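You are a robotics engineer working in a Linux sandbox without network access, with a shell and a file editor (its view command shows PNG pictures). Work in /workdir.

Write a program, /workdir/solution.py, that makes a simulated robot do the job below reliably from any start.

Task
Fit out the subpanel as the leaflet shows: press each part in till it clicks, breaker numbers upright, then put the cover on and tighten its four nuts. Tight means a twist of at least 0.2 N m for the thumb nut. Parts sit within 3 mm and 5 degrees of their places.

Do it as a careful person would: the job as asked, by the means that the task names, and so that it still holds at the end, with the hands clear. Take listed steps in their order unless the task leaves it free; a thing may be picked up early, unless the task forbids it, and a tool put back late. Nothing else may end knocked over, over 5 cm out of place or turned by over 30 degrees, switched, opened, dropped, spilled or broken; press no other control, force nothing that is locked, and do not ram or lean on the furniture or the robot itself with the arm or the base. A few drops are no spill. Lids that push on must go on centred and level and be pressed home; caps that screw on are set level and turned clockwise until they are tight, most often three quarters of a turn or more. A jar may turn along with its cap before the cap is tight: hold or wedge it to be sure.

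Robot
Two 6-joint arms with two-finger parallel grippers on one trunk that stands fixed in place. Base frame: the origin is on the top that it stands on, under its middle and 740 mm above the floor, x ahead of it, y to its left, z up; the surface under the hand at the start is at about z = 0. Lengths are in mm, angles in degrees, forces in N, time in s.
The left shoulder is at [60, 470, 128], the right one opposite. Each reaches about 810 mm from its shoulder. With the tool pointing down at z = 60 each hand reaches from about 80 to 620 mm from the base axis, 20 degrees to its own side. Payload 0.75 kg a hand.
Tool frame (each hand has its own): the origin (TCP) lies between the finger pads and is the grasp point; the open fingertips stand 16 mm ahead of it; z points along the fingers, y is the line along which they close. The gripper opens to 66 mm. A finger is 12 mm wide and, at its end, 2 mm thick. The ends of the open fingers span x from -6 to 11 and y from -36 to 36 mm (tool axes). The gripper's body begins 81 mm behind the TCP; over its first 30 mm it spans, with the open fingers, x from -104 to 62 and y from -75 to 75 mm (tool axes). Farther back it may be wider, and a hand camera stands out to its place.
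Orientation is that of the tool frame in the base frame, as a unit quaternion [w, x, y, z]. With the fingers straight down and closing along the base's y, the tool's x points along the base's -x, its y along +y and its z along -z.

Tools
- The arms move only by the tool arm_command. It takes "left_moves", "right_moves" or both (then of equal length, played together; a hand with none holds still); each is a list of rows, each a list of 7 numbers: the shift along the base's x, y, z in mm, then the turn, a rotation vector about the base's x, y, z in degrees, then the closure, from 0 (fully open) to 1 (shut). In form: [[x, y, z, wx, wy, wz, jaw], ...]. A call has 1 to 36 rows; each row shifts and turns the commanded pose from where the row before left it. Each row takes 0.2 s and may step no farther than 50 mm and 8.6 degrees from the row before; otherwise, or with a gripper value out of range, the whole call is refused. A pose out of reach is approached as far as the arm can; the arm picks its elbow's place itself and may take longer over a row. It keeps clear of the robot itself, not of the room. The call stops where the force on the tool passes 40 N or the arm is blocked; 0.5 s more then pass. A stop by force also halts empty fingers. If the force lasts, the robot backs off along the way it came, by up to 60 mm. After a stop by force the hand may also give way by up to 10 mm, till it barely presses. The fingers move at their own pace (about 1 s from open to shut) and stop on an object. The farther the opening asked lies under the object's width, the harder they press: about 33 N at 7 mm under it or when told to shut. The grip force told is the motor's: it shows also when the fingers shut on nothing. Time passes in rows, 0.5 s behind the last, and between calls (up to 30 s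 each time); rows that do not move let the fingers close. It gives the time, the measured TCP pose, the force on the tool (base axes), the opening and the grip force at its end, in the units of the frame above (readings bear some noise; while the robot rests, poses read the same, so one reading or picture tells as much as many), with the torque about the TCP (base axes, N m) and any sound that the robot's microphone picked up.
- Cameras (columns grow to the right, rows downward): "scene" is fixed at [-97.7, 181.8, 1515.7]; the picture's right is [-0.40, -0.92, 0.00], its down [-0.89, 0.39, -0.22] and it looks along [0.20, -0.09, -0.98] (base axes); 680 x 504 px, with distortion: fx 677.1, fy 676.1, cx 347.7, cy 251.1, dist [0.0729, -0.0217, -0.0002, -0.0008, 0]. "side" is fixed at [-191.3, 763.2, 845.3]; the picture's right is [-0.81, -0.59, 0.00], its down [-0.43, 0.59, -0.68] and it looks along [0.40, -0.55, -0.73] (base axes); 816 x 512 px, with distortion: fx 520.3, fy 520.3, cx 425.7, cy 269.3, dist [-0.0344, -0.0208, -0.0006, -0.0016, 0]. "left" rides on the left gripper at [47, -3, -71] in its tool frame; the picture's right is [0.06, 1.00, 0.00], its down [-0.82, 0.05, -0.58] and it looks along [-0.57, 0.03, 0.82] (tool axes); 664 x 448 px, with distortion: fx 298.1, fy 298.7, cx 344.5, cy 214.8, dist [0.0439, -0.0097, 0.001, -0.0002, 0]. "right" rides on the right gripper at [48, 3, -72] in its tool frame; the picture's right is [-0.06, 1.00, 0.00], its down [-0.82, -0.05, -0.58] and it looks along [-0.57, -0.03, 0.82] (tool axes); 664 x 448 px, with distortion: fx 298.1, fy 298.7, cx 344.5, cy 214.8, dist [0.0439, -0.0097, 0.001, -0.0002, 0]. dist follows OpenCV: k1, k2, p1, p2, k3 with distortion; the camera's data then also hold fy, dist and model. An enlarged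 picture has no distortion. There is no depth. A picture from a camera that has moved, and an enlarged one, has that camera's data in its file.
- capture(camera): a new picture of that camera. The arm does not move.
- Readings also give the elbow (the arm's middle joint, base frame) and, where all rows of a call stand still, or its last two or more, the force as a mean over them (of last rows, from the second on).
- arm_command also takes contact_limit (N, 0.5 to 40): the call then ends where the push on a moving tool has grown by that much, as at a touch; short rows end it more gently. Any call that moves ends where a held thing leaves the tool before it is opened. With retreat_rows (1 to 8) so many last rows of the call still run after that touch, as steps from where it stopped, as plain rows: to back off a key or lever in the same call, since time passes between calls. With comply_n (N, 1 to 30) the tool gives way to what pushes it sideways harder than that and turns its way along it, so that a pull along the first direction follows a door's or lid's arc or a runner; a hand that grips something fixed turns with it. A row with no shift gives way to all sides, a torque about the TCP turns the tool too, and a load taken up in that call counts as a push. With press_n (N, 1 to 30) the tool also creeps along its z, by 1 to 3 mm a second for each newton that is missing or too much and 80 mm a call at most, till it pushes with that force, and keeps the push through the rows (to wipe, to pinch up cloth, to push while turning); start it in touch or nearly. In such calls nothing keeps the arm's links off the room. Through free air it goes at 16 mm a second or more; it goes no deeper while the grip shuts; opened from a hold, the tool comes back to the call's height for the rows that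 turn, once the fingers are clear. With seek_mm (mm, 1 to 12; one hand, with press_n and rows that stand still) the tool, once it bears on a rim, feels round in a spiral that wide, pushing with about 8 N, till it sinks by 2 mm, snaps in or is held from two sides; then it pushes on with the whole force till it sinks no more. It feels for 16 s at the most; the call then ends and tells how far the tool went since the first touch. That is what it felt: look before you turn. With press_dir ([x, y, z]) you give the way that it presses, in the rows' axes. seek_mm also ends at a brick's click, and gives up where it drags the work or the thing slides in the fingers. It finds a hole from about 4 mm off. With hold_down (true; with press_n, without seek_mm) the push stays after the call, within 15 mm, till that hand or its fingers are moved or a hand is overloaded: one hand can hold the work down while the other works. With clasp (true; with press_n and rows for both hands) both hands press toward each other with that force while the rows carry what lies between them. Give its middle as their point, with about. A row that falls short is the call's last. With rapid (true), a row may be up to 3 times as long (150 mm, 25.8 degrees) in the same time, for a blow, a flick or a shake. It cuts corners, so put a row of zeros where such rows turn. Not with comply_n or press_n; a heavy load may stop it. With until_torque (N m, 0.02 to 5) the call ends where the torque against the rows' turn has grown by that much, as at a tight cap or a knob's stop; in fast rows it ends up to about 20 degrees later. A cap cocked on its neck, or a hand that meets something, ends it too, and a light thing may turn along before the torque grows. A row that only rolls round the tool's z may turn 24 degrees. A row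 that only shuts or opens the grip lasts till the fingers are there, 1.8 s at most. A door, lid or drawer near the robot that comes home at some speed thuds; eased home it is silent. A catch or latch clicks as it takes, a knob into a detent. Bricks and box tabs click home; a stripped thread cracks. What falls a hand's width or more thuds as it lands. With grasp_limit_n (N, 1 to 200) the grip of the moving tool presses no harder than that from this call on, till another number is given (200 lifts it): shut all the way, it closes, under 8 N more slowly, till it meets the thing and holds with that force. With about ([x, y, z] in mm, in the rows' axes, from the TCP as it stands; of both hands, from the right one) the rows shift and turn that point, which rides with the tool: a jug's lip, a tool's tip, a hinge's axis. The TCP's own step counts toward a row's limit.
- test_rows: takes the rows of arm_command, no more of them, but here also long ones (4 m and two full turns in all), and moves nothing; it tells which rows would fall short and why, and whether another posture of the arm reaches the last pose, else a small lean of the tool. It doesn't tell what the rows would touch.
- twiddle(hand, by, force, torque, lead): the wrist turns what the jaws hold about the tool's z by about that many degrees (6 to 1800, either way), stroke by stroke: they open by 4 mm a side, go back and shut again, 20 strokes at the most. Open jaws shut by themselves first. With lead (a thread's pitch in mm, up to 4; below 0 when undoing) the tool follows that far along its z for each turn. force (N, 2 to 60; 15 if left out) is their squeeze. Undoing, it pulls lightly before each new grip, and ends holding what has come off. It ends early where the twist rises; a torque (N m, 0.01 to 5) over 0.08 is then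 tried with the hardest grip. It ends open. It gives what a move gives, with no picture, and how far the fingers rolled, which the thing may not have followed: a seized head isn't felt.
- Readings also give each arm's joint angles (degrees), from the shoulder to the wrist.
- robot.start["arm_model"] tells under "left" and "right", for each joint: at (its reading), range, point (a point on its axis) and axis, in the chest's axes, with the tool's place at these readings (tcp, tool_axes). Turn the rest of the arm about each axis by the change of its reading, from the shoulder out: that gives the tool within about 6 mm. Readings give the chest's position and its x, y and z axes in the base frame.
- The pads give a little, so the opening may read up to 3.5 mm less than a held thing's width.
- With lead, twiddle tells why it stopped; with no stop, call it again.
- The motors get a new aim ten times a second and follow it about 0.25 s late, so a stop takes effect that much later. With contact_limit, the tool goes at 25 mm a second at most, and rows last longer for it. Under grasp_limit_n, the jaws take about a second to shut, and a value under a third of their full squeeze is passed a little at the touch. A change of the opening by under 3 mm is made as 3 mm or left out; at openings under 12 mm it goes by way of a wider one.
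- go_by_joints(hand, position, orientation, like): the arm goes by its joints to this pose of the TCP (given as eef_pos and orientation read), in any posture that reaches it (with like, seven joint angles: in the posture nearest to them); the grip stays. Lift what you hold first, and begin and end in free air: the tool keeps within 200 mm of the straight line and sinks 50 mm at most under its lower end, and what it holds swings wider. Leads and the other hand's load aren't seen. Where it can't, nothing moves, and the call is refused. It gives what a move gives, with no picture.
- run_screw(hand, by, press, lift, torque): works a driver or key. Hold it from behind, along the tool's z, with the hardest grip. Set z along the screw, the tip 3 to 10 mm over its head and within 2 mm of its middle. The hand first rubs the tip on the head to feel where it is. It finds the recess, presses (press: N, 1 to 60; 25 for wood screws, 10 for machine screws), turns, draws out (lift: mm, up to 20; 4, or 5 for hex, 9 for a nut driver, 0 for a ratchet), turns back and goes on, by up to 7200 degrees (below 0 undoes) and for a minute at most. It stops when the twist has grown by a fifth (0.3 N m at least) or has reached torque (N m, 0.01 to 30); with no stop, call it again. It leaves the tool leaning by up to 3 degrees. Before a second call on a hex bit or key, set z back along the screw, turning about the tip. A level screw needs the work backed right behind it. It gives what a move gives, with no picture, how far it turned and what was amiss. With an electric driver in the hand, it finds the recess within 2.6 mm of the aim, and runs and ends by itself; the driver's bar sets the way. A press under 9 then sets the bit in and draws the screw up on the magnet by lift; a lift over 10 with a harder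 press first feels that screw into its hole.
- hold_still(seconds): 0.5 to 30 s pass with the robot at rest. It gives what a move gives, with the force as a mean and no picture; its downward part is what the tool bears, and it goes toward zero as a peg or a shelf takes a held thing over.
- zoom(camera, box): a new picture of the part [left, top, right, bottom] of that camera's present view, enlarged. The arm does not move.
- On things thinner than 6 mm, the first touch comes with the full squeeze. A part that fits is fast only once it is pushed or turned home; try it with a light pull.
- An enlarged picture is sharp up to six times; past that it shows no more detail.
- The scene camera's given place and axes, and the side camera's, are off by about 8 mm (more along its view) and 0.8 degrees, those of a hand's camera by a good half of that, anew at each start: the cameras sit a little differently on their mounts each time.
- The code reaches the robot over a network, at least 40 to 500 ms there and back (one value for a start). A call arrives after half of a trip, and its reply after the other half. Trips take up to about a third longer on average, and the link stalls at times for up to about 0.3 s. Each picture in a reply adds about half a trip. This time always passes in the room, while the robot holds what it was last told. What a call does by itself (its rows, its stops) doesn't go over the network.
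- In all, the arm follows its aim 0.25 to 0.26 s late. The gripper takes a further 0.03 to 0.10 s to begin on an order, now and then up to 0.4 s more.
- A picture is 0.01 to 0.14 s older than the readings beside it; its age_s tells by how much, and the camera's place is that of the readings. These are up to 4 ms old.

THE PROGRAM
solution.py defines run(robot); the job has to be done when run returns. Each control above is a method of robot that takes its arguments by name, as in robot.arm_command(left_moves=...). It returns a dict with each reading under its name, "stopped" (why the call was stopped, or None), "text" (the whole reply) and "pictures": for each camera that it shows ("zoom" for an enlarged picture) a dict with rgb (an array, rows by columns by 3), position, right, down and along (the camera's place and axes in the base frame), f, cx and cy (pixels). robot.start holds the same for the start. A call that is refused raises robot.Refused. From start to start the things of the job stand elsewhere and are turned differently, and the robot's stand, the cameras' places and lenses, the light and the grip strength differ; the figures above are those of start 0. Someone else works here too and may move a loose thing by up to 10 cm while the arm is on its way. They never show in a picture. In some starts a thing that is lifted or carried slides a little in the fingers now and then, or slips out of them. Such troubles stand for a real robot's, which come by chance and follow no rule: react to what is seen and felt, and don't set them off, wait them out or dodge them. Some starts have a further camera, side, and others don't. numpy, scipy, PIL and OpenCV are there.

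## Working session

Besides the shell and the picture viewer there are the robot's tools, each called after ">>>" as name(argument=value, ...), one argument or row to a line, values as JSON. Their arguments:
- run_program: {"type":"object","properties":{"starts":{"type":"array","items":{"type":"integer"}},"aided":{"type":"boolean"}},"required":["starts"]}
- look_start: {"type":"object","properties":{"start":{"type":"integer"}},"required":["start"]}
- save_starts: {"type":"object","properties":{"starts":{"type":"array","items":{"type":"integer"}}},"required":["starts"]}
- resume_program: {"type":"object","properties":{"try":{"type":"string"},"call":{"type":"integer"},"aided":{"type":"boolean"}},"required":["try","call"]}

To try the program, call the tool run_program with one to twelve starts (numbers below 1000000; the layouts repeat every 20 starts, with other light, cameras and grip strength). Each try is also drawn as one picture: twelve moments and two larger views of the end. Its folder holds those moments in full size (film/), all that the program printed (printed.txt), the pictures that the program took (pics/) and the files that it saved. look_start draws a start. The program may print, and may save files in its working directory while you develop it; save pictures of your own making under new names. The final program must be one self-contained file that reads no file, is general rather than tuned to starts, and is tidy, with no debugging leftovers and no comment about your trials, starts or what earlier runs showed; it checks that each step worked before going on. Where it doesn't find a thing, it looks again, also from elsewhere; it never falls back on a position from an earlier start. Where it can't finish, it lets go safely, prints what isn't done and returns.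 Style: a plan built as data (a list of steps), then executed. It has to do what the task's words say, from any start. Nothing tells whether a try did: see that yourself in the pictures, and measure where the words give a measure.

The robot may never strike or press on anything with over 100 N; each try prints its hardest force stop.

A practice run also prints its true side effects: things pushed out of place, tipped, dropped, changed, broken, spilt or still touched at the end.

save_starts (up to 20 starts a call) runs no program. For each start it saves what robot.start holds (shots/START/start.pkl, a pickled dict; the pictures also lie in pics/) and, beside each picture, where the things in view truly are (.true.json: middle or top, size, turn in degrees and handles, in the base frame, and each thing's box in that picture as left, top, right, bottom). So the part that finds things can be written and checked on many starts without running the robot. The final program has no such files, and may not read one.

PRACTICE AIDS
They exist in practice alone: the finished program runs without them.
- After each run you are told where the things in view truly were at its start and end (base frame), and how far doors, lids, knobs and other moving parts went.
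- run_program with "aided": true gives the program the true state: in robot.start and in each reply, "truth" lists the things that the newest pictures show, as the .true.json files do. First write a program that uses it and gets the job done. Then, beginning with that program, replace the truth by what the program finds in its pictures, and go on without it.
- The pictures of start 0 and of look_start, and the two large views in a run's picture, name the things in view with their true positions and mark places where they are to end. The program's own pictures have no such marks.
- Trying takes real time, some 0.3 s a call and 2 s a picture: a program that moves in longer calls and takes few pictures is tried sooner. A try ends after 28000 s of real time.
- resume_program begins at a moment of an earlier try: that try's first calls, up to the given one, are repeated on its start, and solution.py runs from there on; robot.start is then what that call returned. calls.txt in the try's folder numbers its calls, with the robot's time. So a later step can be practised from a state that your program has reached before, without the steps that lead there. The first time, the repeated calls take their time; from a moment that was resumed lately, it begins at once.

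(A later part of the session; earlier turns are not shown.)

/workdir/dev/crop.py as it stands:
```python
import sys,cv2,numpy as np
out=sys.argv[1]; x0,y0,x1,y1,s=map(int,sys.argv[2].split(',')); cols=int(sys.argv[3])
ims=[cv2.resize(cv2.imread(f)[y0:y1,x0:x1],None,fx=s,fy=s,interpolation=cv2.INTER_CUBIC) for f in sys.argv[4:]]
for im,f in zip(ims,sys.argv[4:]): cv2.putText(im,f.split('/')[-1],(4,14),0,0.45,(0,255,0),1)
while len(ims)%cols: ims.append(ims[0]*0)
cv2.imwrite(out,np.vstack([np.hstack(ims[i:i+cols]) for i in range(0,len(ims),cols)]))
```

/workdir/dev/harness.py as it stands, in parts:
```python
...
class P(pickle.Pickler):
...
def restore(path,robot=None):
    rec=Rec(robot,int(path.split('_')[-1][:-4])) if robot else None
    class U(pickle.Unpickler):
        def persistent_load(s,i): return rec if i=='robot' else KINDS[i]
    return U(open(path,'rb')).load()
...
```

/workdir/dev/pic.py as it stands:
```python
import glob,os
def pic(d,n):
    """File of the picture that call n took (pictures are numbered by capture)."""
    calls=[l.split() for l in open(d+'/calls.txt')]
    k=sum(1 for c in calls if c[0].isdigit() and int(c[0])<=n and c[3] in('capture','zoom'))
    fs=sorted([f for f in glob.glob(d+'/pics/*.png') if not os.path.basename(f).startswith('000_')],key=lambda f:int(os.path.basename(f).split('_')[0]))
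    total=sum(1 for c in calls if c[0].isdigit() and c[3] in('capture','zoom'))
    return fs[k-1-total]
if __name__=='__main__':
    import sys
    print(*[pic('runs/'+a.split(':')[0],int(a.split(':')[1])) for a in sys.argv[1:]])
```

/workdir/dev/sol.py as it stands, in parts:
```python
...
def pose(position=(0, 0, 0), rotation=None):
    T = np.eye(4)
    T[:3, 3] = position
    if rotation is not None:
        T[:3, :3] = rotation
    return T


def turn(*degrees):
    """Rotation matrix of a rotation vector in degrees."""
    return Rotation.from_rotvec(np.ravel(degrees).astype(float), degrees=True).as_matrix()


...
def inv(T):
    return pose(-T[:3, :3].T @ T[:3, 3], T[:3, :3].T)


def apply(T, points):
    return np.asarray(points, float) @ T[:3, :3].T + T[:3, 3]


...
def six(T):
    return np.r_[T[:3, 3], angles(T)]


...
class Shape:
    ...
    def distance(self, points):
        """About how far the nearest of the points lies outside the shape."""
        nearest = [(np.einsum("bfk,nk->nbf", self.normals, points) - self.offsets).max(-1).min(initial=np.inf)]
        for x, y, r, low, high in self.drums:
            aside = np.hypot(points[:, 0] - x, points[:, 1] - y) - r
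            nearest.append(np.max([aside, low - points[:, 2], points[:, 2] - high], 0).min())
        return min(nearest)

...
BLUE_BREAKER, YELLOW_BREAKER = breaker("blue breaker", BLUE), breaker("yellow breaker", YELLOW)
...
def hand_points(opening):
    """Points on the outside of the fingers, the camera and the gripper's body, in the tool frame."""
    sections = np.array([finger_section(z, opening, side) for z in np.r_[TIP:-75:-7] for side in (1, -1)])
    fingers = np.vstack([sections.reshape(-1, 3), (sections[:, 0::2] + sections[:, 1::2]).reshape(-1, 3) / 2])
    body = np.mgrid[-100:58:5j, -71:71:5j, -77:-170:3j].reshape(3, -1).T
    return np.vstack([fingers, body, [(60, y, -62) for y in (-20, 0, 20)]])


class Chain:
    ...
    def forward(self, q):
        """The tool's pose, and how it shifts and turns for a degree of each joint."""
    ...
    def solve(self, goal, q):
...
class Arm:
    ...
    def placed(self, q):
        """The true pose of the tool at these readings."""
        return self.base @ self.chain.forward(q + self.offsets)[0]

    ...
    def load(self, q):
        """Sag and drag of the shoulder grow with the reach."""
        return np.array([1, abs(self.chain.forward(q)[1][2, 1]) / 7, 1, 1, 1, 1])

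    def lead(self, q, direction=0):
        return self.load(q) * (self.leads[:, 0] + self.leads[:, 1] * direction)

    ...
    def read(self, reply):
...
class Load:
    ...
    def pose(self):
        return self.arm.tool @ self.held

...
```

View /tmp/a.png

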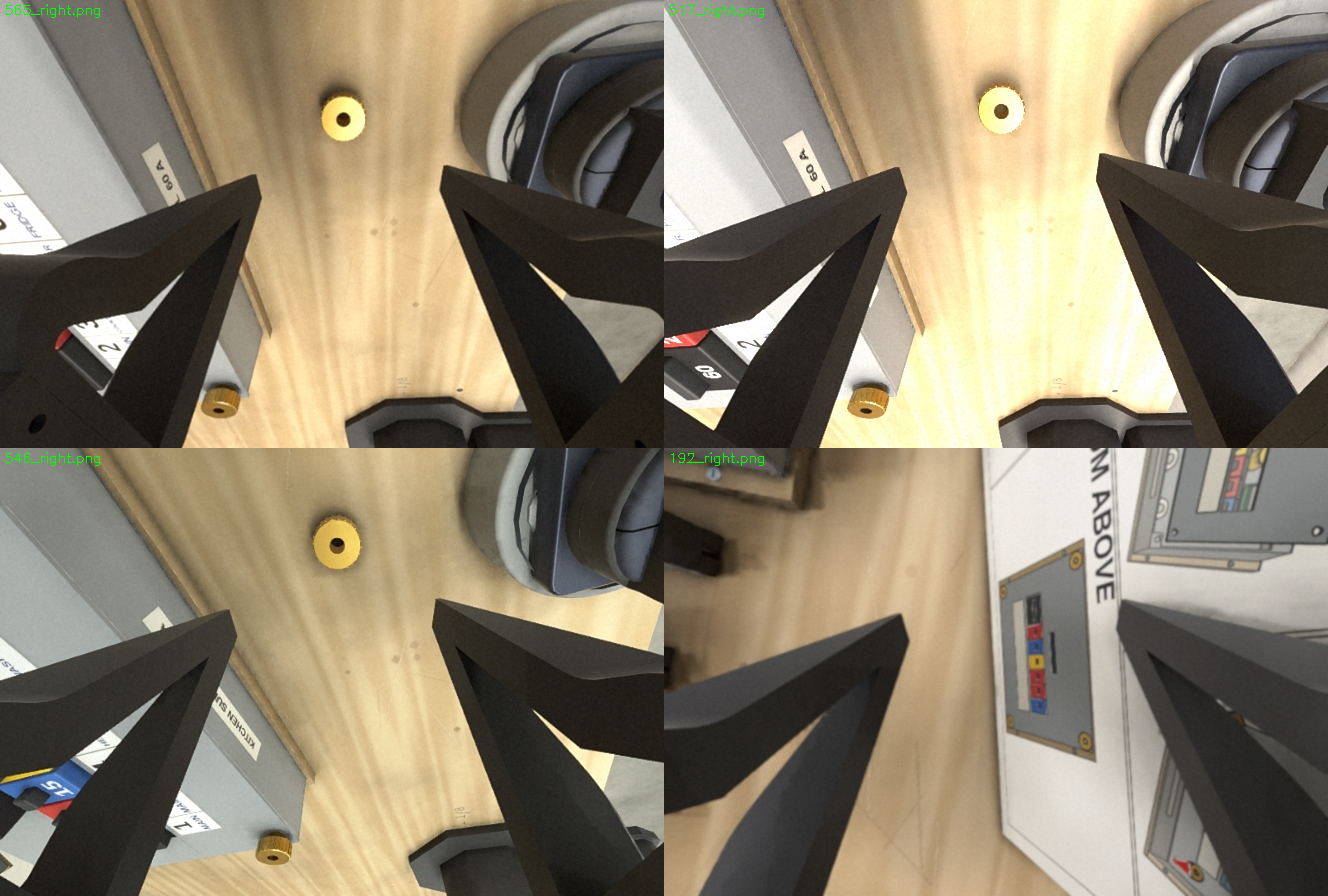

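View /workdir/runs/025_start5/film.png

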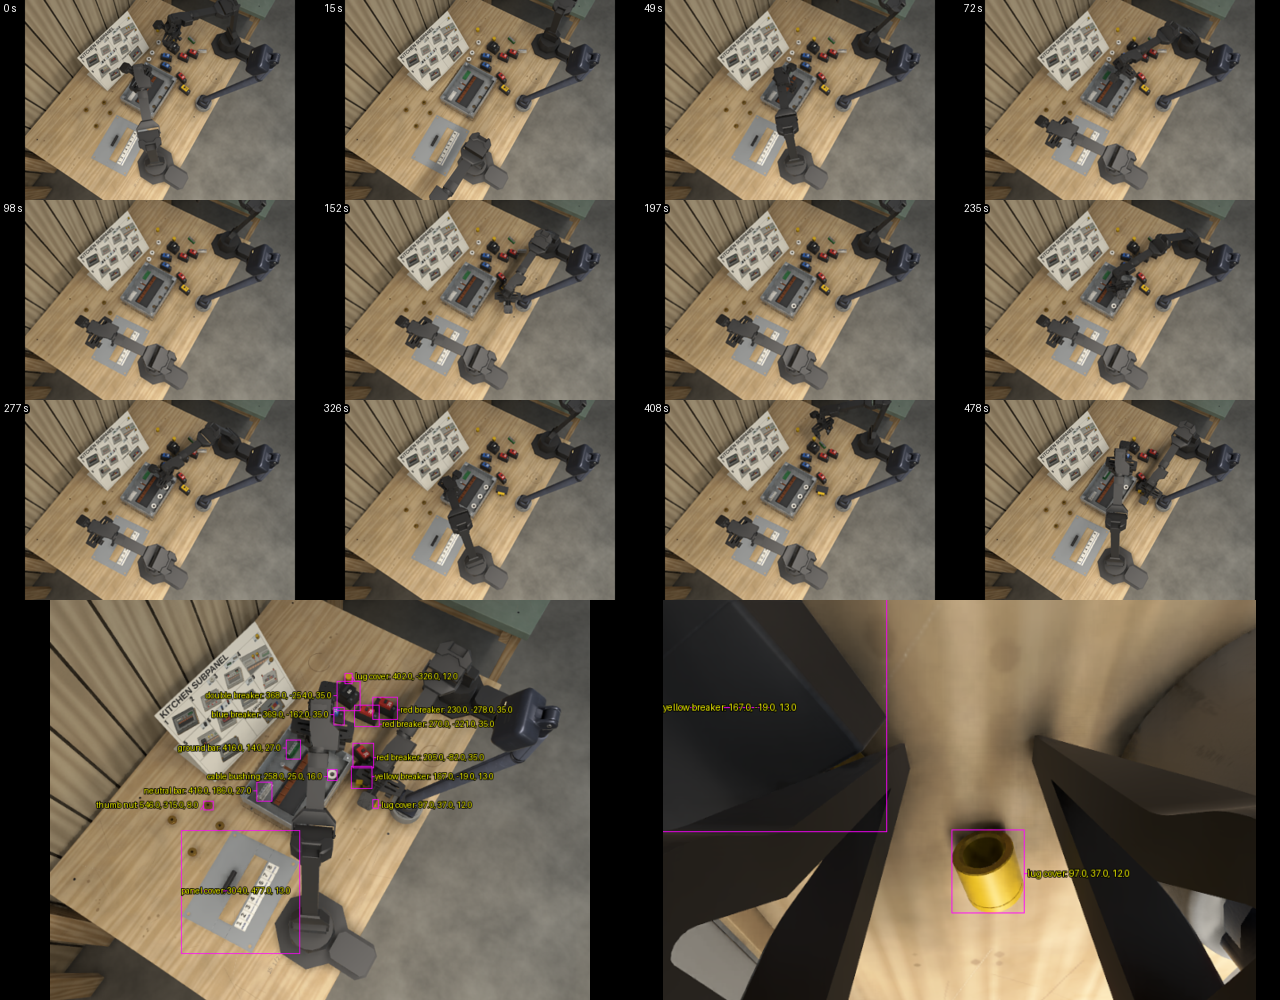

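```bash
cd /workdir && grep "stock yellow\|route.*False" runs/025_start5/log.txt | sed 's/np.float64//g' | cut -c1-160; for d in 0 1 2 3 4 5 6 7 8 9; do echo -n "$d: "; grep "^#49 stock" runs/025_start$d/log.txt | sed 's/np.float64//g' | python -c "
import sys,re
for l in sys.stdin:
    n=l[10:l.index('[')].strip(); print(n[:6],[float(x) for x in re.findall(r'\(\(([\d.]+)\)',l)],end=' ')
print()"; grep "align\|fingers [lr]" runs/025_start$d/log.txt | cut -c1-80 | tr '\n' ' '; echo; done; ls runs/025_start5/ | tr '\n' ' '
```

```text
#49 stock yellow breaker [((0.87), [147.8, -19.5, -10.5])]
#49 route bushing right False tilt 0.26 0.08 0.07 [467.51 -94.05 -14.99] [95. 55. 30.]
#129 route neutral bar right False tilt 0.26 0.03 0.48 [ 184.63 -334.71  -60.2 ] [140.  55. -90.]
#190 stock yellow breaker [((0.15), [139.6, 12.7, -91.7])]
#208 route lug cover right False tilt 0.26 0.0 0.0 [ 543.34 -332.15  -71.97] [110.  -5.   0.]
0: cover [0.83] double [0.72] red br [0.84, 0.83, 0.8] blue b [0.89, 0.84] yellow [0.7] ground [0.44] bushin [0.95, 0.94, 0.94] lug co [0.83, 0.83] neutra [0.76] thumb  [0.9, 0.83, 0.8, 0.77] 
#17 fingers left 0.92 [ 3.71 -3.29 -0.49  0.23  0.38 -0.3 ] #19 fingers right 0.81 [ 0.81 -4.17 -2.2   0.04 -0.28 -0.05] #49 align 0.77 [-6.49  0.92  9.99  0.27  0.07 -0.18] 
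1: cover [0.9] double [0.82] red br [0.89, 0.85, 0.76] blue b [0.91, 0.91] yellow [0.88] ground [0.65] bushin [0.94, 0.93, 0.91] lug co [0.81, 0.77] neutra [0.67] thumb  [0.87, 0.85, 0.8, 0.7] 
#17 fingers left 0.83 [ 2.9  -0.11  2.76 -0.38  0.5   0.24] #19 fingers right 0.91 [ 2.39  2.29 -0.96 -0.35 -0.15 -0.43] #49 align 0.77 [ 3.6  15.5  -7.05  0.79  0.11  0.21] 
2: cover [0.89] double [0.8] red br [0.89, 0.85, 0.81] blue b [0.9, 0.88] yellow [0.75] ground [0.69] bushin [0.96, 0.95, 0.93] lug co [0.88, 0.81] neutra [0.7] thumb  [0.76, 0.76, 0.75, 0.72] 
#17 fingers left 0.86 [-2.39  0.77  2.63 -0.29 -0.03  0.27] #19 fingers right 0.79 [ 2.21 -1.04 -1.46 -0.18 -0.   -0.  ] #49 align 0.84 [ -1.67 -21.77   7.85  -0.52  -0.29   0.2 ] 
3: cover [0.83] double [0.57] red br [0.77, 0.75, 0.6] blue b [0.81, 0.71] yellow [0.61] ground [0.61] bushin [0.93, 0.93, 0.91] lug co [0.88, 0.67] neutra [0.49] thumb  [0.82, 0.81, 0.81, 0.78] 
#17 fingers left 0.93 [-5.77 -1.75 -1.1  -0.06 -0.45  0.16] #19 fingers right 0.79 [ 2.96 -4.77  1.71  0.07  0.4   0.06] #49 align 0.77 [11.64 13.17 -3.92  0.36 -0.48 -0.5 ] 
4: cover [0.8] double [0.74] red br [0.82, 0.82, 0.8] blue b [0.92, 0.88] yellow [0.82] ground [0.66] bushin [0.9, 0.9, 0.89] lug co [0.86, 0.85] neutra [0.72] thumb  [0.87, 0.81, 0.76, 0.73] 
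#17 fingers left 0.91 [-1.5  -1.67 14.26  0.04  0.02  0.27] #19 fingers right 0.49 [ -7.4    9.85 -19.26  -0.09  -0.03  -0.06] #49 align 0.78 [  0.38 -14.15  -9.12  -0.42   0.05  -0.55] 
5: cover [0.8] double [0.87] red br [0.87, 0.87, 0.83] blue b [0.93, 0.91] yellow [0.87] ground [0.73] bushin [0.97, 0.96, 0.94] lug co [0.79, 0.71] neutra [0.25] thumb  [0.77, 0.75, 0.73, 0.73] 
#17 fingers left 0.92 [-2.19 -0.13 -1.49  0.29 -0.13 -0.63] #19 fingers right 0.74 [-0.29 -0.78  3.48 -0.2  -0.05  0.16] #49 align 0.79 [18.2   3.79 -4.81  0.17 -0.68 -0.05] 
6: cover [0.84] double [0.9] red br [0.92, 0.88, 0.88] blue b [0.94, 0.77] yellow [0.82] ground [0.63] bushin [0.95, 0.93, 0.48] lug co [0.79, 0.65] neutra [0.79] thumb  [0.86, 0.78, 0.75, 0.73] 
#17 fingers left 0.88 [-1.55  1.11 -3.55  0.01 -0.12  0.03] #19 fingers right 0.74 [ 2.47 -4.57 -3.47  0.55 -0.62  0.73] #49 align 0.88 [20.66 20.87  7.67  1.09 -0.98  0.87] 
7: cover [0.89] double [0.57] red br [0.68, 0.61, 0.56] blue b [0.58, 0.57] yellow [0.56] ground [0.26] bushin [0.79, 0.76, 0.7] lug co [0.71, 0.51] neutra [0.46] thumb  [0.74, 0.67, 0.62, 0.54] 
#17 fingers left 0.85 [ 2.58 -0.06 10.66 -0.04  0.38  0.07] #19 fingers right 0.66 [-0.23 -1.97  5.18 -0.04 -0.17  0.31] #49 align 0.68 [-18.99 -21.2   17.47  -0.81   0.73   0.21] 
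8: cover [0.74] double [0.88] red br [0.9, 0.87, 0.81] blue b [0.95, 0.89] yellow [0.73] ground [0.61] bushin [0.94, 0.93, 0.91] lug co [0.92, 0.83] neutra [0.75] thumb  [0.81, 0.77, 0.73, 0.72] 
#17 fingers left 0.97 [ -1.7   -0.21 -12.48   0.49   0.03  -0.25] #19 fingers right 0.79 [ 3.4  -0.71 -3.68  0.08  0.    0.64] #49 align 0.83 [ 2.47  7.86  1.    0.23 -0.16  0.36] 
9: cover [0.78] double [0.78] red br [0.84, 0.83, 0.58] blue b [0.89, 0.84] yellow [0.66] ground [0.4] bushin [0.93, 0.93, 0.91] lug co [0.84, 0.78] neutra [0.5] thumb  [0.87, 0.85, 0.82, 0.79] 
#17 fingers left 0.87 [-2.66  0.7  -1.86 -0.1  -0.38 -0.27] #19 fingers right 0.74 [ 3.35 -0.09 -0.95 -0.12 -0.09 -0.26] #49 align 0.8 [  5.34 -19.82   2.91  -0.75  -0.14  -0.33] 
calls.txt ck_113.pkl ck_129.pkl ck_165.pkl ck_172.pkl ck_208.pkl ck_224.pkl ck_49.pkl ck_83.pkl film film.png log.txt pics printed.txt replies.pkl solution.py 
```

```bash
cd /workdir && grep -n "capture\|zoom" runs/025_start5/calls.txt | awk -F'[: ]' '$2>172 && $2<191' | tr '\n' ';'; python dev/crop.py /tmp/a.png 0,0,680,448,1 2 $(python dev/pic.py 025_start5:179 025_start5:183 025_start5:184 025_start5:185); python dev/crop.py /tmp/b.png 0,0,664,448,1 2 $(python dev/pic.py 025_start4:19 025_start4:17); grep "calib\|view right" runs/025_start4/log.txt | cut -c1-260; sed -n '/^#129 route/,/^#165 route/p' runs/025_start5/log.txt | grep -v "settle\|lower" | cut -c1-170
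```

```text
180:180 371.1 s capture;181:181 371.5 s zoom;182:182 371.9 s zoom;183:183 372.2 s zoom;184:184 372.6 s zoom;185:185 372.9 s zoom;186:186 373.3 s zoom;187:187 373.7 s zoom;188:188 374.1 s zoom;#21 calib [292.55 108.16   0.23] [[-0.   -0.05 -0.02 -3.23  0.25 -0.04  0.    0.01 -0.01 -0.02  0.06  0.04  0.    0.    0.02  0.01 -0.02  0.  ]
#33 calib [298.53 108.02   1.13] [[ 0.    0.41 -0.35 -3.97 -0.02  0.89  0.12 -0.01 -0.06  0.19 -0.06 -0.11  0.   -0.    0.81 -0.2   0.23 -0.  ]
#36 view right 0.3 [292.07 115.94  -1.    -0.05  -8.41  -0.97]
#38 view right 0.45 [304.    97.25  10.89   3.49   0.22  -0.81]
#40 view right 0.35 [300.09 138.05  26.67  -0.22   1.76  -1.2 ]
#42 view right 0.21 [306.16  91.77   6.61 -11.91 -13.75   1.87]
#44 view right 0.28 [301.13 111.22   9.56  -1.59  -0.2   -0.7 ]
#46 view right 0.87 [286.35  84.04  26.32  -0.63   1.1   -0.89]
#48 view right 0.34 [284.43  86.97  -4.48  -6.92  -6.3   -2.88]
#48 calib [285.9   99.71  -0.85] [[ 1.98  0.42 -0.37 -3.96 -0.02  0.9   0.11  0.01 -0.07  0.19 -0.06 -0.11 -0.02 -0.21  0.79 -0.2   0.24 -0.  ]
#129 route neutral bar right False tilt 0.26 0.03 0.48 [ 184.63 -334.71  -60.2 ] [140.  55. -90.]
#131 spot neutral bar 0.95 0.98 [ 4.41 -0.46  0.15 -0.02  0.01 -0.47]
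#134 gripped neutral bar 8.8 [ 0.23 -0.85 -0.99 -0.4   0.16 -0.19]
#135 standing 0.72 [ 0.06  0.21  0.   -0.   -0.   -0.15] [-0.03 -0.57  0.66 -0.54 -0.03  0.02]
#137 hold neutral bar 0.6 2.77 [ 0.73 -0.06 -2.45 -0.33 -0.79  0.85]
#139 put [141.23  53.44  -1.36  -0.16  -0.31 -90.12] [ 2.2  1.4 14.7]
#142 route neutral bar left True tilt 0.26 0.43 0.18 [141.23  53.44 -90.12] [417.41 187.04 179.96]
#145 spot neutral bar 0.91 0.97 [ 2.62 -0.27 -0.13 -0.02 -0.01 -0.36]
#150 gripped neutral bar 8.8 [-0.8   0.17  0.47 -0.17 -0.09  0.15]
#151 standing 0.73 [ 0.07  0.1  -0.   -0.    0.    0.13] [-0.04 -0.38  0.27 -0.55  0.21  0.06]
#153 hold neutral bar 0.41 0.82 [-0.18  0.09 -0.53  0.08  0.47 -0.62]
#161 press 19 1.0 -0.21 [ 0.63 -0.57 20.37] False
#162 >> arm_command None ['heard: snap']
#162 press 28 0.93 -1.1 [ 1.72 -1.45 27.28] True
#165 checkpoint ground bar
#165 route ground bar right True tilt 8.0 0.19 3.11 [ 293.27 -380.58 -108.65] [417.29  14.84  -0.04]Traceback (most recent call last):
  File "/workdir/dev/crop.py", line 6, in <module>
    cv2.imwrite(out,np.vstack([np.hstack(ims[i:i+cols]) for i in range(0,len(ims),cols)]))
                    ~~~~~~~~~^^^^^^^^^^^^^^^^^^^^^^^^^^^^^^^^^^^^^^^^^^^^^^^^^^^^^^^^^^^^
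    return _nx.concatenate(arrs, 0, dtype=dtype, casting=casting)
           ~~~~~~~~~~~~~~~^^^^^^^^^^^^^^^^^^^^^^^^^^^^^^^^^^^^^^^
ValueError: all the input array dimensions except for the concatenation axis must match exactly, but along dimension 1, the array at index 0 has size 1344 and the array at index 1 has size 1360
```

View /tmp/b.png

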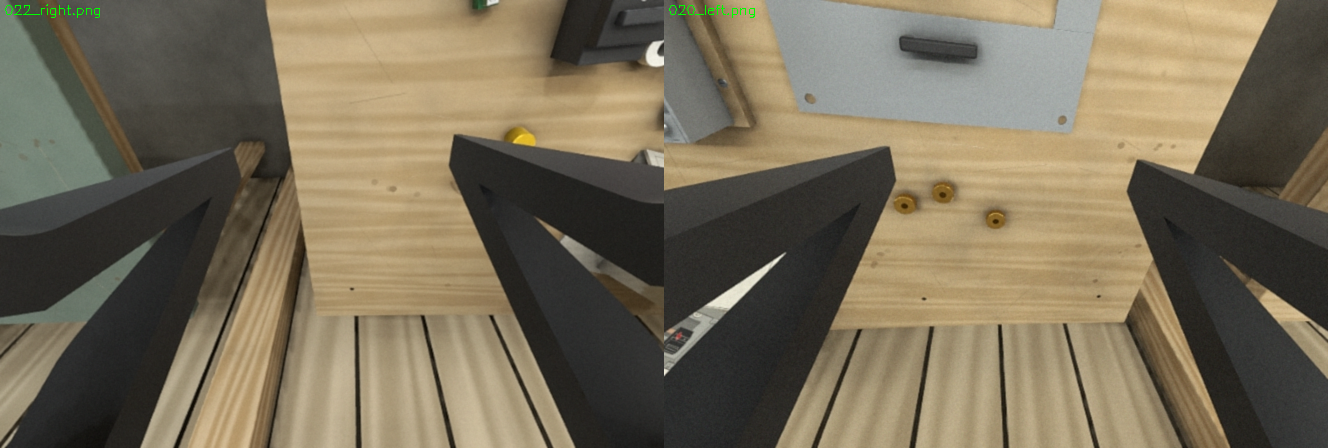

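```bash
cd /workdir && python - <<'EOF'
import sys; sys.path.insert(0,'dev')
from pic import pic
import cv2,numpy as np
ims=[cv2.imread(pic('runs/025_start5',n)) for n in (180,185,186,10)]
print([i.shape for i in ims])
ims=[cv2.resize(i,(660,490)) for i in ims]
cv2.imwrite('/tmp/a.png',np.vstack([np.hstack(ims[:2]),np.hstack(ims[2:])]))
EOF
```

```text
[(504, 680, 3), (507, 680, 3), (507, 680, 3), (507, 680, 3)]
```

View /tmp/a.png

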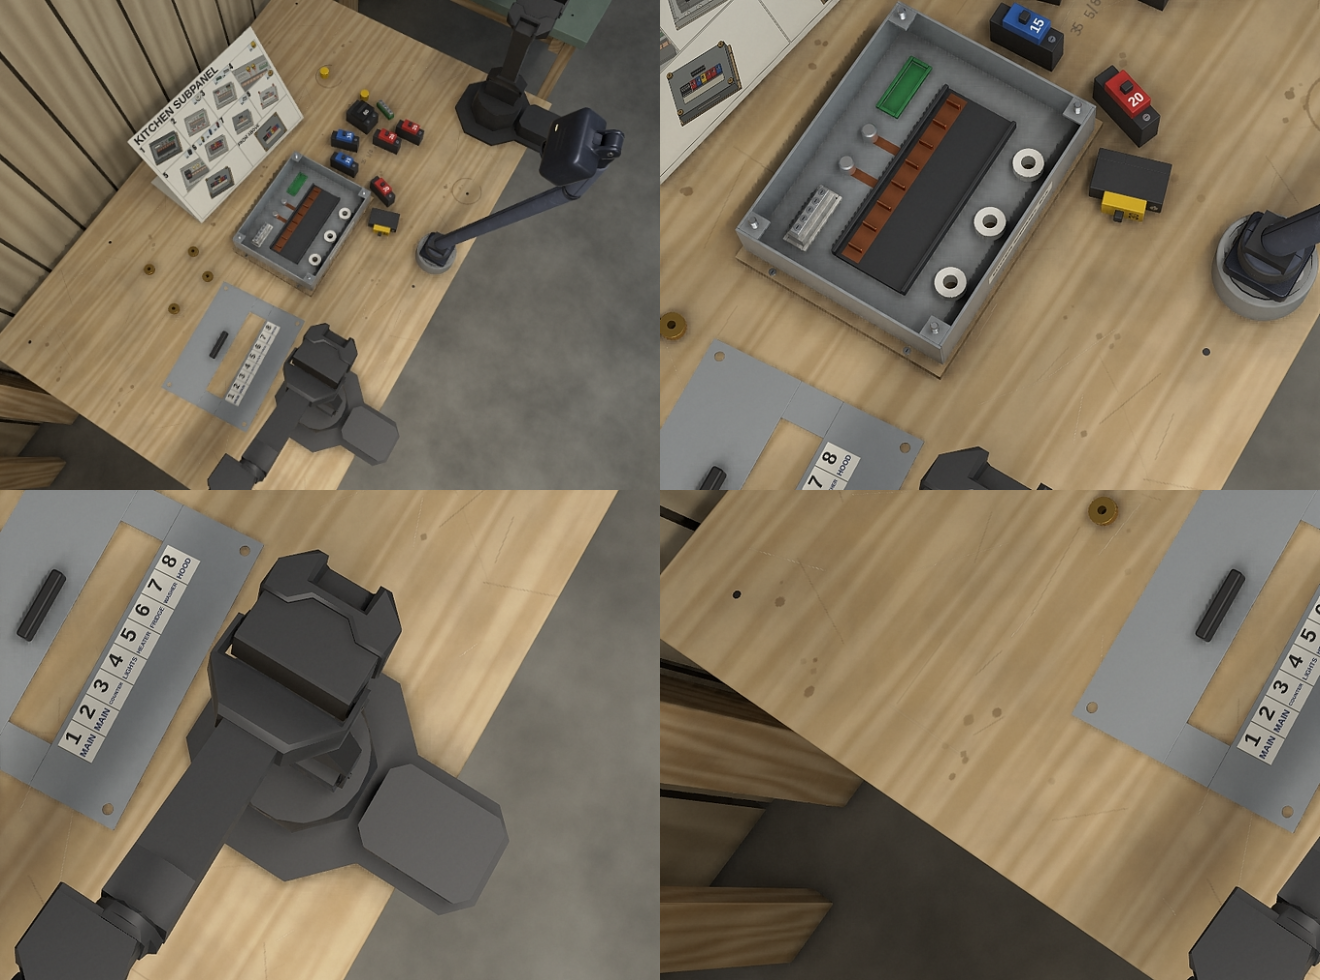

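```bash
cd /workdir && python dev/crop.py /tmp/a.png 0,0,664,448,1 2 $(python dev/pic.py 025_start5:137 025_start5:145 025_start5:151 025_start5:153); python - <<'EOF'
import sys; sys.path.insert(0,'dev')
from harness import *
from sol import *
job,_=restore('runs/025_start5/ck_129.pkl')
f=open('runs/025_start5/replies.pkl','rb')
Y=[t for t in job.things if t.kind is YELLOW_BREAKER][0]; print(six(Y.pose))
Ts={a.side:a.chain.forward(a.aim)[0] for a in job.arms}
while True:
    n,k,a,r=pickle.load(f)
    if n>153: break
    if n<=129 or k!='arm_command': continue
    for arm in job.arms:
        if arm.side+'_moves' in a:
            d=[]
            for row in a[arm.side+'_moves']:
                T=Ts[arm.side]=pose(Ts[arm.side][:3,3]+row[:3],turn(row[3:6])@Ts[arm.side][:3,:3])
                q=arm.chain.solve(T,arm.q); P=arm.placed(q-arm.lead(q)); arm.q=q
                d.append((round(Y.kind.shape.distance(apply(inv(Y.pose)@P,hand_points(round(66*(1-row[6])))))),P[:3,3].round().tolist()))
            arm.read(r); print(n,arm.side,len(d),min(d),six(arm.tool)[:3],arm.opening)
EOF
```

```text
[147.83 -19.5    0.     0.     0.   -10.52]
130 right 15 (59, [260.0, 21.0, 100.0]) [ 185.41 -333.5   117.34] 66.0
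132 right 3 (174, [187.0, -339.0, 76.0]) [ 188.24 -337.     56.56] 26.0
133 right 4 (175, [186.0, -341.0, 44.0]) [ 188.   -338.22   34.36] 26.0
134 right 1 (177, [186.0, -341.0, 30.0]) [ 188.39 -338.65   33.99] 8.8
136 right 24 (15, [148.0, 5.0, 99.0]) [144.73  59.32  61.52] 9.0
138 right 4 (22, [138.0, 45.0, 15.0]) [142.56  53.56  35.22] 8.8
139 right 3 (22, [136.0, 46.0, 13.0]) [142.59  53.67  35.09] 8.8
140 right 6 (23, [138.0, 47.0, 16.0]) [142.48  53.64  35.09] 8.8
141 right 1 (17, [142.0, 48.0, 21.0]) [142.03  51.58  31.78] 19.8
142 right 5 (20, [142.0, 50.0, 35.0]) [141.29  46.81  63.22] 19.8
143 right 22 (31, [144.0, 42.0, 98.0]) [ 327.25 -499.33  276.62] 19.8
144 left 16 (30, [143.0, 56.0, 108.0]) [144.99  55.19 111.95] 65.8
146 left 3 (24, [140.0, 54.0, 51.0]) [142.45  53.55  54.09] 25.7
147 left 1 (22, [142.0, 47.0, 57.0]) [142.75  50.33  56.2 ] 25.7
148 left 5 (17, [145.0, 53.0, 31.0]) [143.69  49.35  34.72] 25.7
149 left 1 (17, [144.0, 54.0, 30.0]) [143.39  50.06  33.53] 25.7
150 left 1 (27, [144.0, 54.0, 30.0]) [143.76  50.97  32.53] 8.8
152 left 20 (33, [143.0, 54.0, 53.0]) [415.19 183.27  70.25] 8.8
```

View /tmp/a.png

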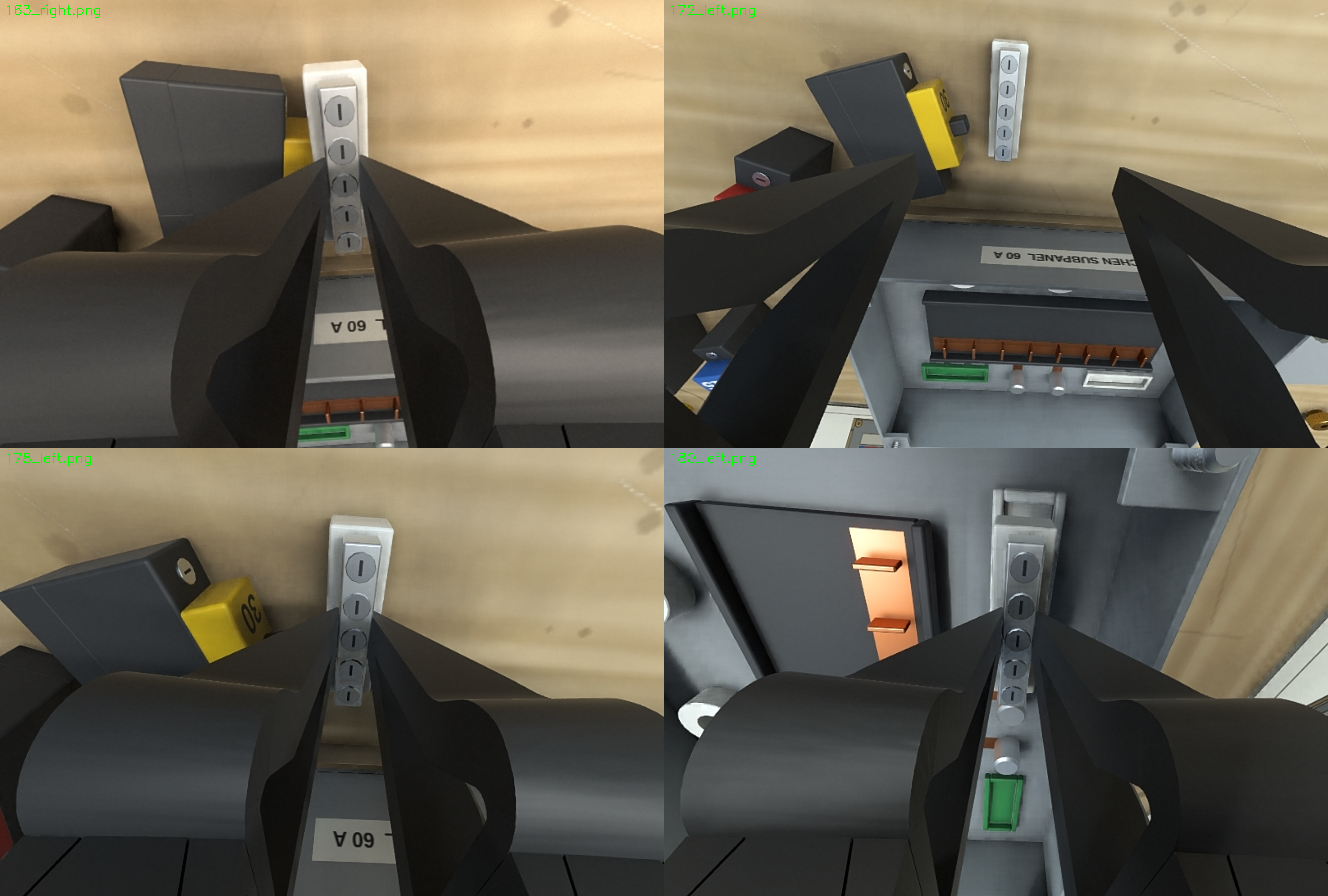

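```bash
cd /workdir && cat > dev/t_path.py <<'EOF'
import sys; sys.path.insert(0,'/workdir/dev')
from harness import *
from sol import *
d,ck,call=sys.argv[1],int(sys.argv[2]),int(sys.argv[3])
job,_=restore(f'{d}/ck_{ck}.pkl')
f=open(d+'/replies.pkl','rb')
Ts={a.side:a.chain.forward(a.aim)[0] for a in job.arms}
while True:
    n,k,a,r=pickle.load(f)
    if n>call: break
    if n<=ck or k!='arm_command': continue
    for arm in job.arms:
        if arm.side+'_moves' in a:
            d=[]; q=arm.q
            for row in a[arm.side+'_moves']:
                T=Ts[arm.side]=pose(Ts[arm.side][:3,3]+row[:3],turn(row[3:6])@Ts[arm.side][:3,:3])
                q=arm.chain.solve(T,q); P=arm.placed(q-arm.lead(q)); d.append(P[:3,3].round().astype(int).tolist())
            arm.read(r)
            if n==call: print(n,arm.side,d,six(arm.tool)[:3],arm.opening,arm.leads.T)
EOF
python dev/t_path.py runs/025_start5 129 136
```

```text
136 right [[187, -341, 54], [187, -340, 78], [187, -340, 102], [187, -327, 112], [184, -303, 112], [181, -280, 111], [179, -257, 111], [176, -233, 110], [173, -210, 109], [170, -186, 108], [168, -162, 108], [164, -139, 106], [162, -115, 106], [159, -91, 104], [156, -67, 103], [153, -43, 102], [151, -19, 101], [148, 5, 99], [145, 30, 98], [142, 53, 95], [142, 52, 71], [142, 51, 46], [142, 51, 36], [142, 50, 33]] [144.73  59.32  61.52] 9.0 [[ 0.08 -0.87 -0.64  0.08  0.06  0.2 ]
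 [ 0.34  0.59  0.46  0.23  0.09  0.29]]
```

```bash
cd /workdir && sed -n '/^#508/,/^#584 FAILED/p' runs/025_start8/log.txt | grep -v "settle\|stock" | cut -c1-150 | tail -22; python dev/crop.py /tmp/a.png 170,20,500,300,1 4 $(python dev/pic.py 025_start8:{540,550,562,573,584} 025_start1:221 025_start3:111); for d in 0 2 6 8 9; do grep "^#[0-9]* nut " runs/025_start$d/log.txt | awk '{printf "%s ",$3}'; echo; done
```

```text
#535 nut 0.72 [ 0.37 -0.02  5.56] hand [ 1.   -2.    5.08]
#537 stroke 1 5.56 269.59 None [-0.16, 0.2, 0.03] 23.4
#540 nut 0.72 [ 0.48 -0.39  4.85] hand [ 0.05 -2.77  4.87]
#543 stroke 2 4.85 269.29 None [-0.16, 0.07, 0.06] 23.4
#546 nut 0.6 [ 0.48 -0.21  3.85] hand [ 0.94 -2.16  4.64]
#549 stroke 3 3.85 269.45 None [-0.15, -0.04, 0.0] 23.4
#552 nut 0.65 [ 0.3  -0.19  2.62] hand [ 1.21 -1.98  2.69]
#554 stroke 4 2.62 269.29 None [-0.17, 0.16, 0.07] 23.4
#557 nut 0.65 [ 0.37 -0.19  2.  ] hand [ 0.56 -2.2   1.67]
#561 stroke 5 2.0 269.36 None [-0.11, -0.12, 0.06] 23.4
#564 nut 0.6 [ 0.46 -0.16  1.27] hand [ 1.85 -1.69  2.56]
#567 stroke 6 1.27 269.38 None [-0.17, -0.03, 0.06] 23.4
#570 nut 0.65 [ 0.38 -0.22  0.07] hand [ 1.84 -1.25  1.88]
#572 >> arm_command stopped in row 17 (right hand): the torque grew by the amount asked; the commanded pose is now the measured one ['stopped in row 1
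#572 stroke 7 0.07 113.86 stopped in row 17 (right hand): the torque grew by the amount asked; the commanded pose is now the measured one [0.02, 0.0, 
#575 reset [ 0.09 -1.19 -0.76  0.04  0.18 -0.14] [ 0.78  0.65 -1.54  0.06 -0.2   0.09]
#577 nut 0.46 [ 0.25 -0.41 -0.6 ] hand [-0.1  -1.56 25.46]
#580 >> arm_command stopped in row 6 (right hand): the torque grew by the amount asked; the commanded pose is now the measured one ['stopped in row 6 
#580 stroke 8 -0.6 29.06 stopped in row 6 (right hand): the torque grew by the amount asked; the commanded pose is now the measured one [-0.01, 0.05, 
#583 reset [ 0.12 -1.27 -0.73 -0.05 -0.12  0.05] [-0.05 -0.3  -1.81 -0.16  0.15  0.23]
#584 nut 0.33 [ 0.12 -0.35 -1.01] hand [-3.51 -0.21 24.01]
#584 FAILED thumb nut 2 the thumb nut is not on its stud
0.71 0.74 0.72 0.79 0.68 0.77 0.66 0.7 0.59 0.64 0.8 0.78 0.8 0.76 0.75 0.8 0.75 0.76 0.74 0.74 0.9 0.85 0.88 0.8 0.75 0.73 0.75 0.74 0.63 0.69 0.83 0.85 0.83 0.82 0.78 0.81 0.74 0.71 0.68 0.73 
0.81 0.76 0.81 0.73 0.71 0.73 0.66 0.67 0.57 0.68 0.71 0.68 0.72 0.7 0.66 0.6 0.57 0.62 0.6 0.57 0.75 0.77 0.69 0.63 0.66 0.72 0.68 0.63 0.65 0.71 0.76 0.74 0.71 0.7 0.75 0.63 0.67 0.58 0.66 0.53 
0.72 0.83 0.86 0.82 0.78 0.74 0.74 0.62 0.68 0.7 0.68 
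0.83 0.76 0.7 0.73 0.71 0.74 0.63 0.65 0.67 0.76 0.64 0.72 0.72 0.6 0.65 0.65 0.6 0.65 0.46 0.33 
0.74 0.8 0.91 0.68 0.69 0.61 0.6 0.56 0.6 0.65 
```

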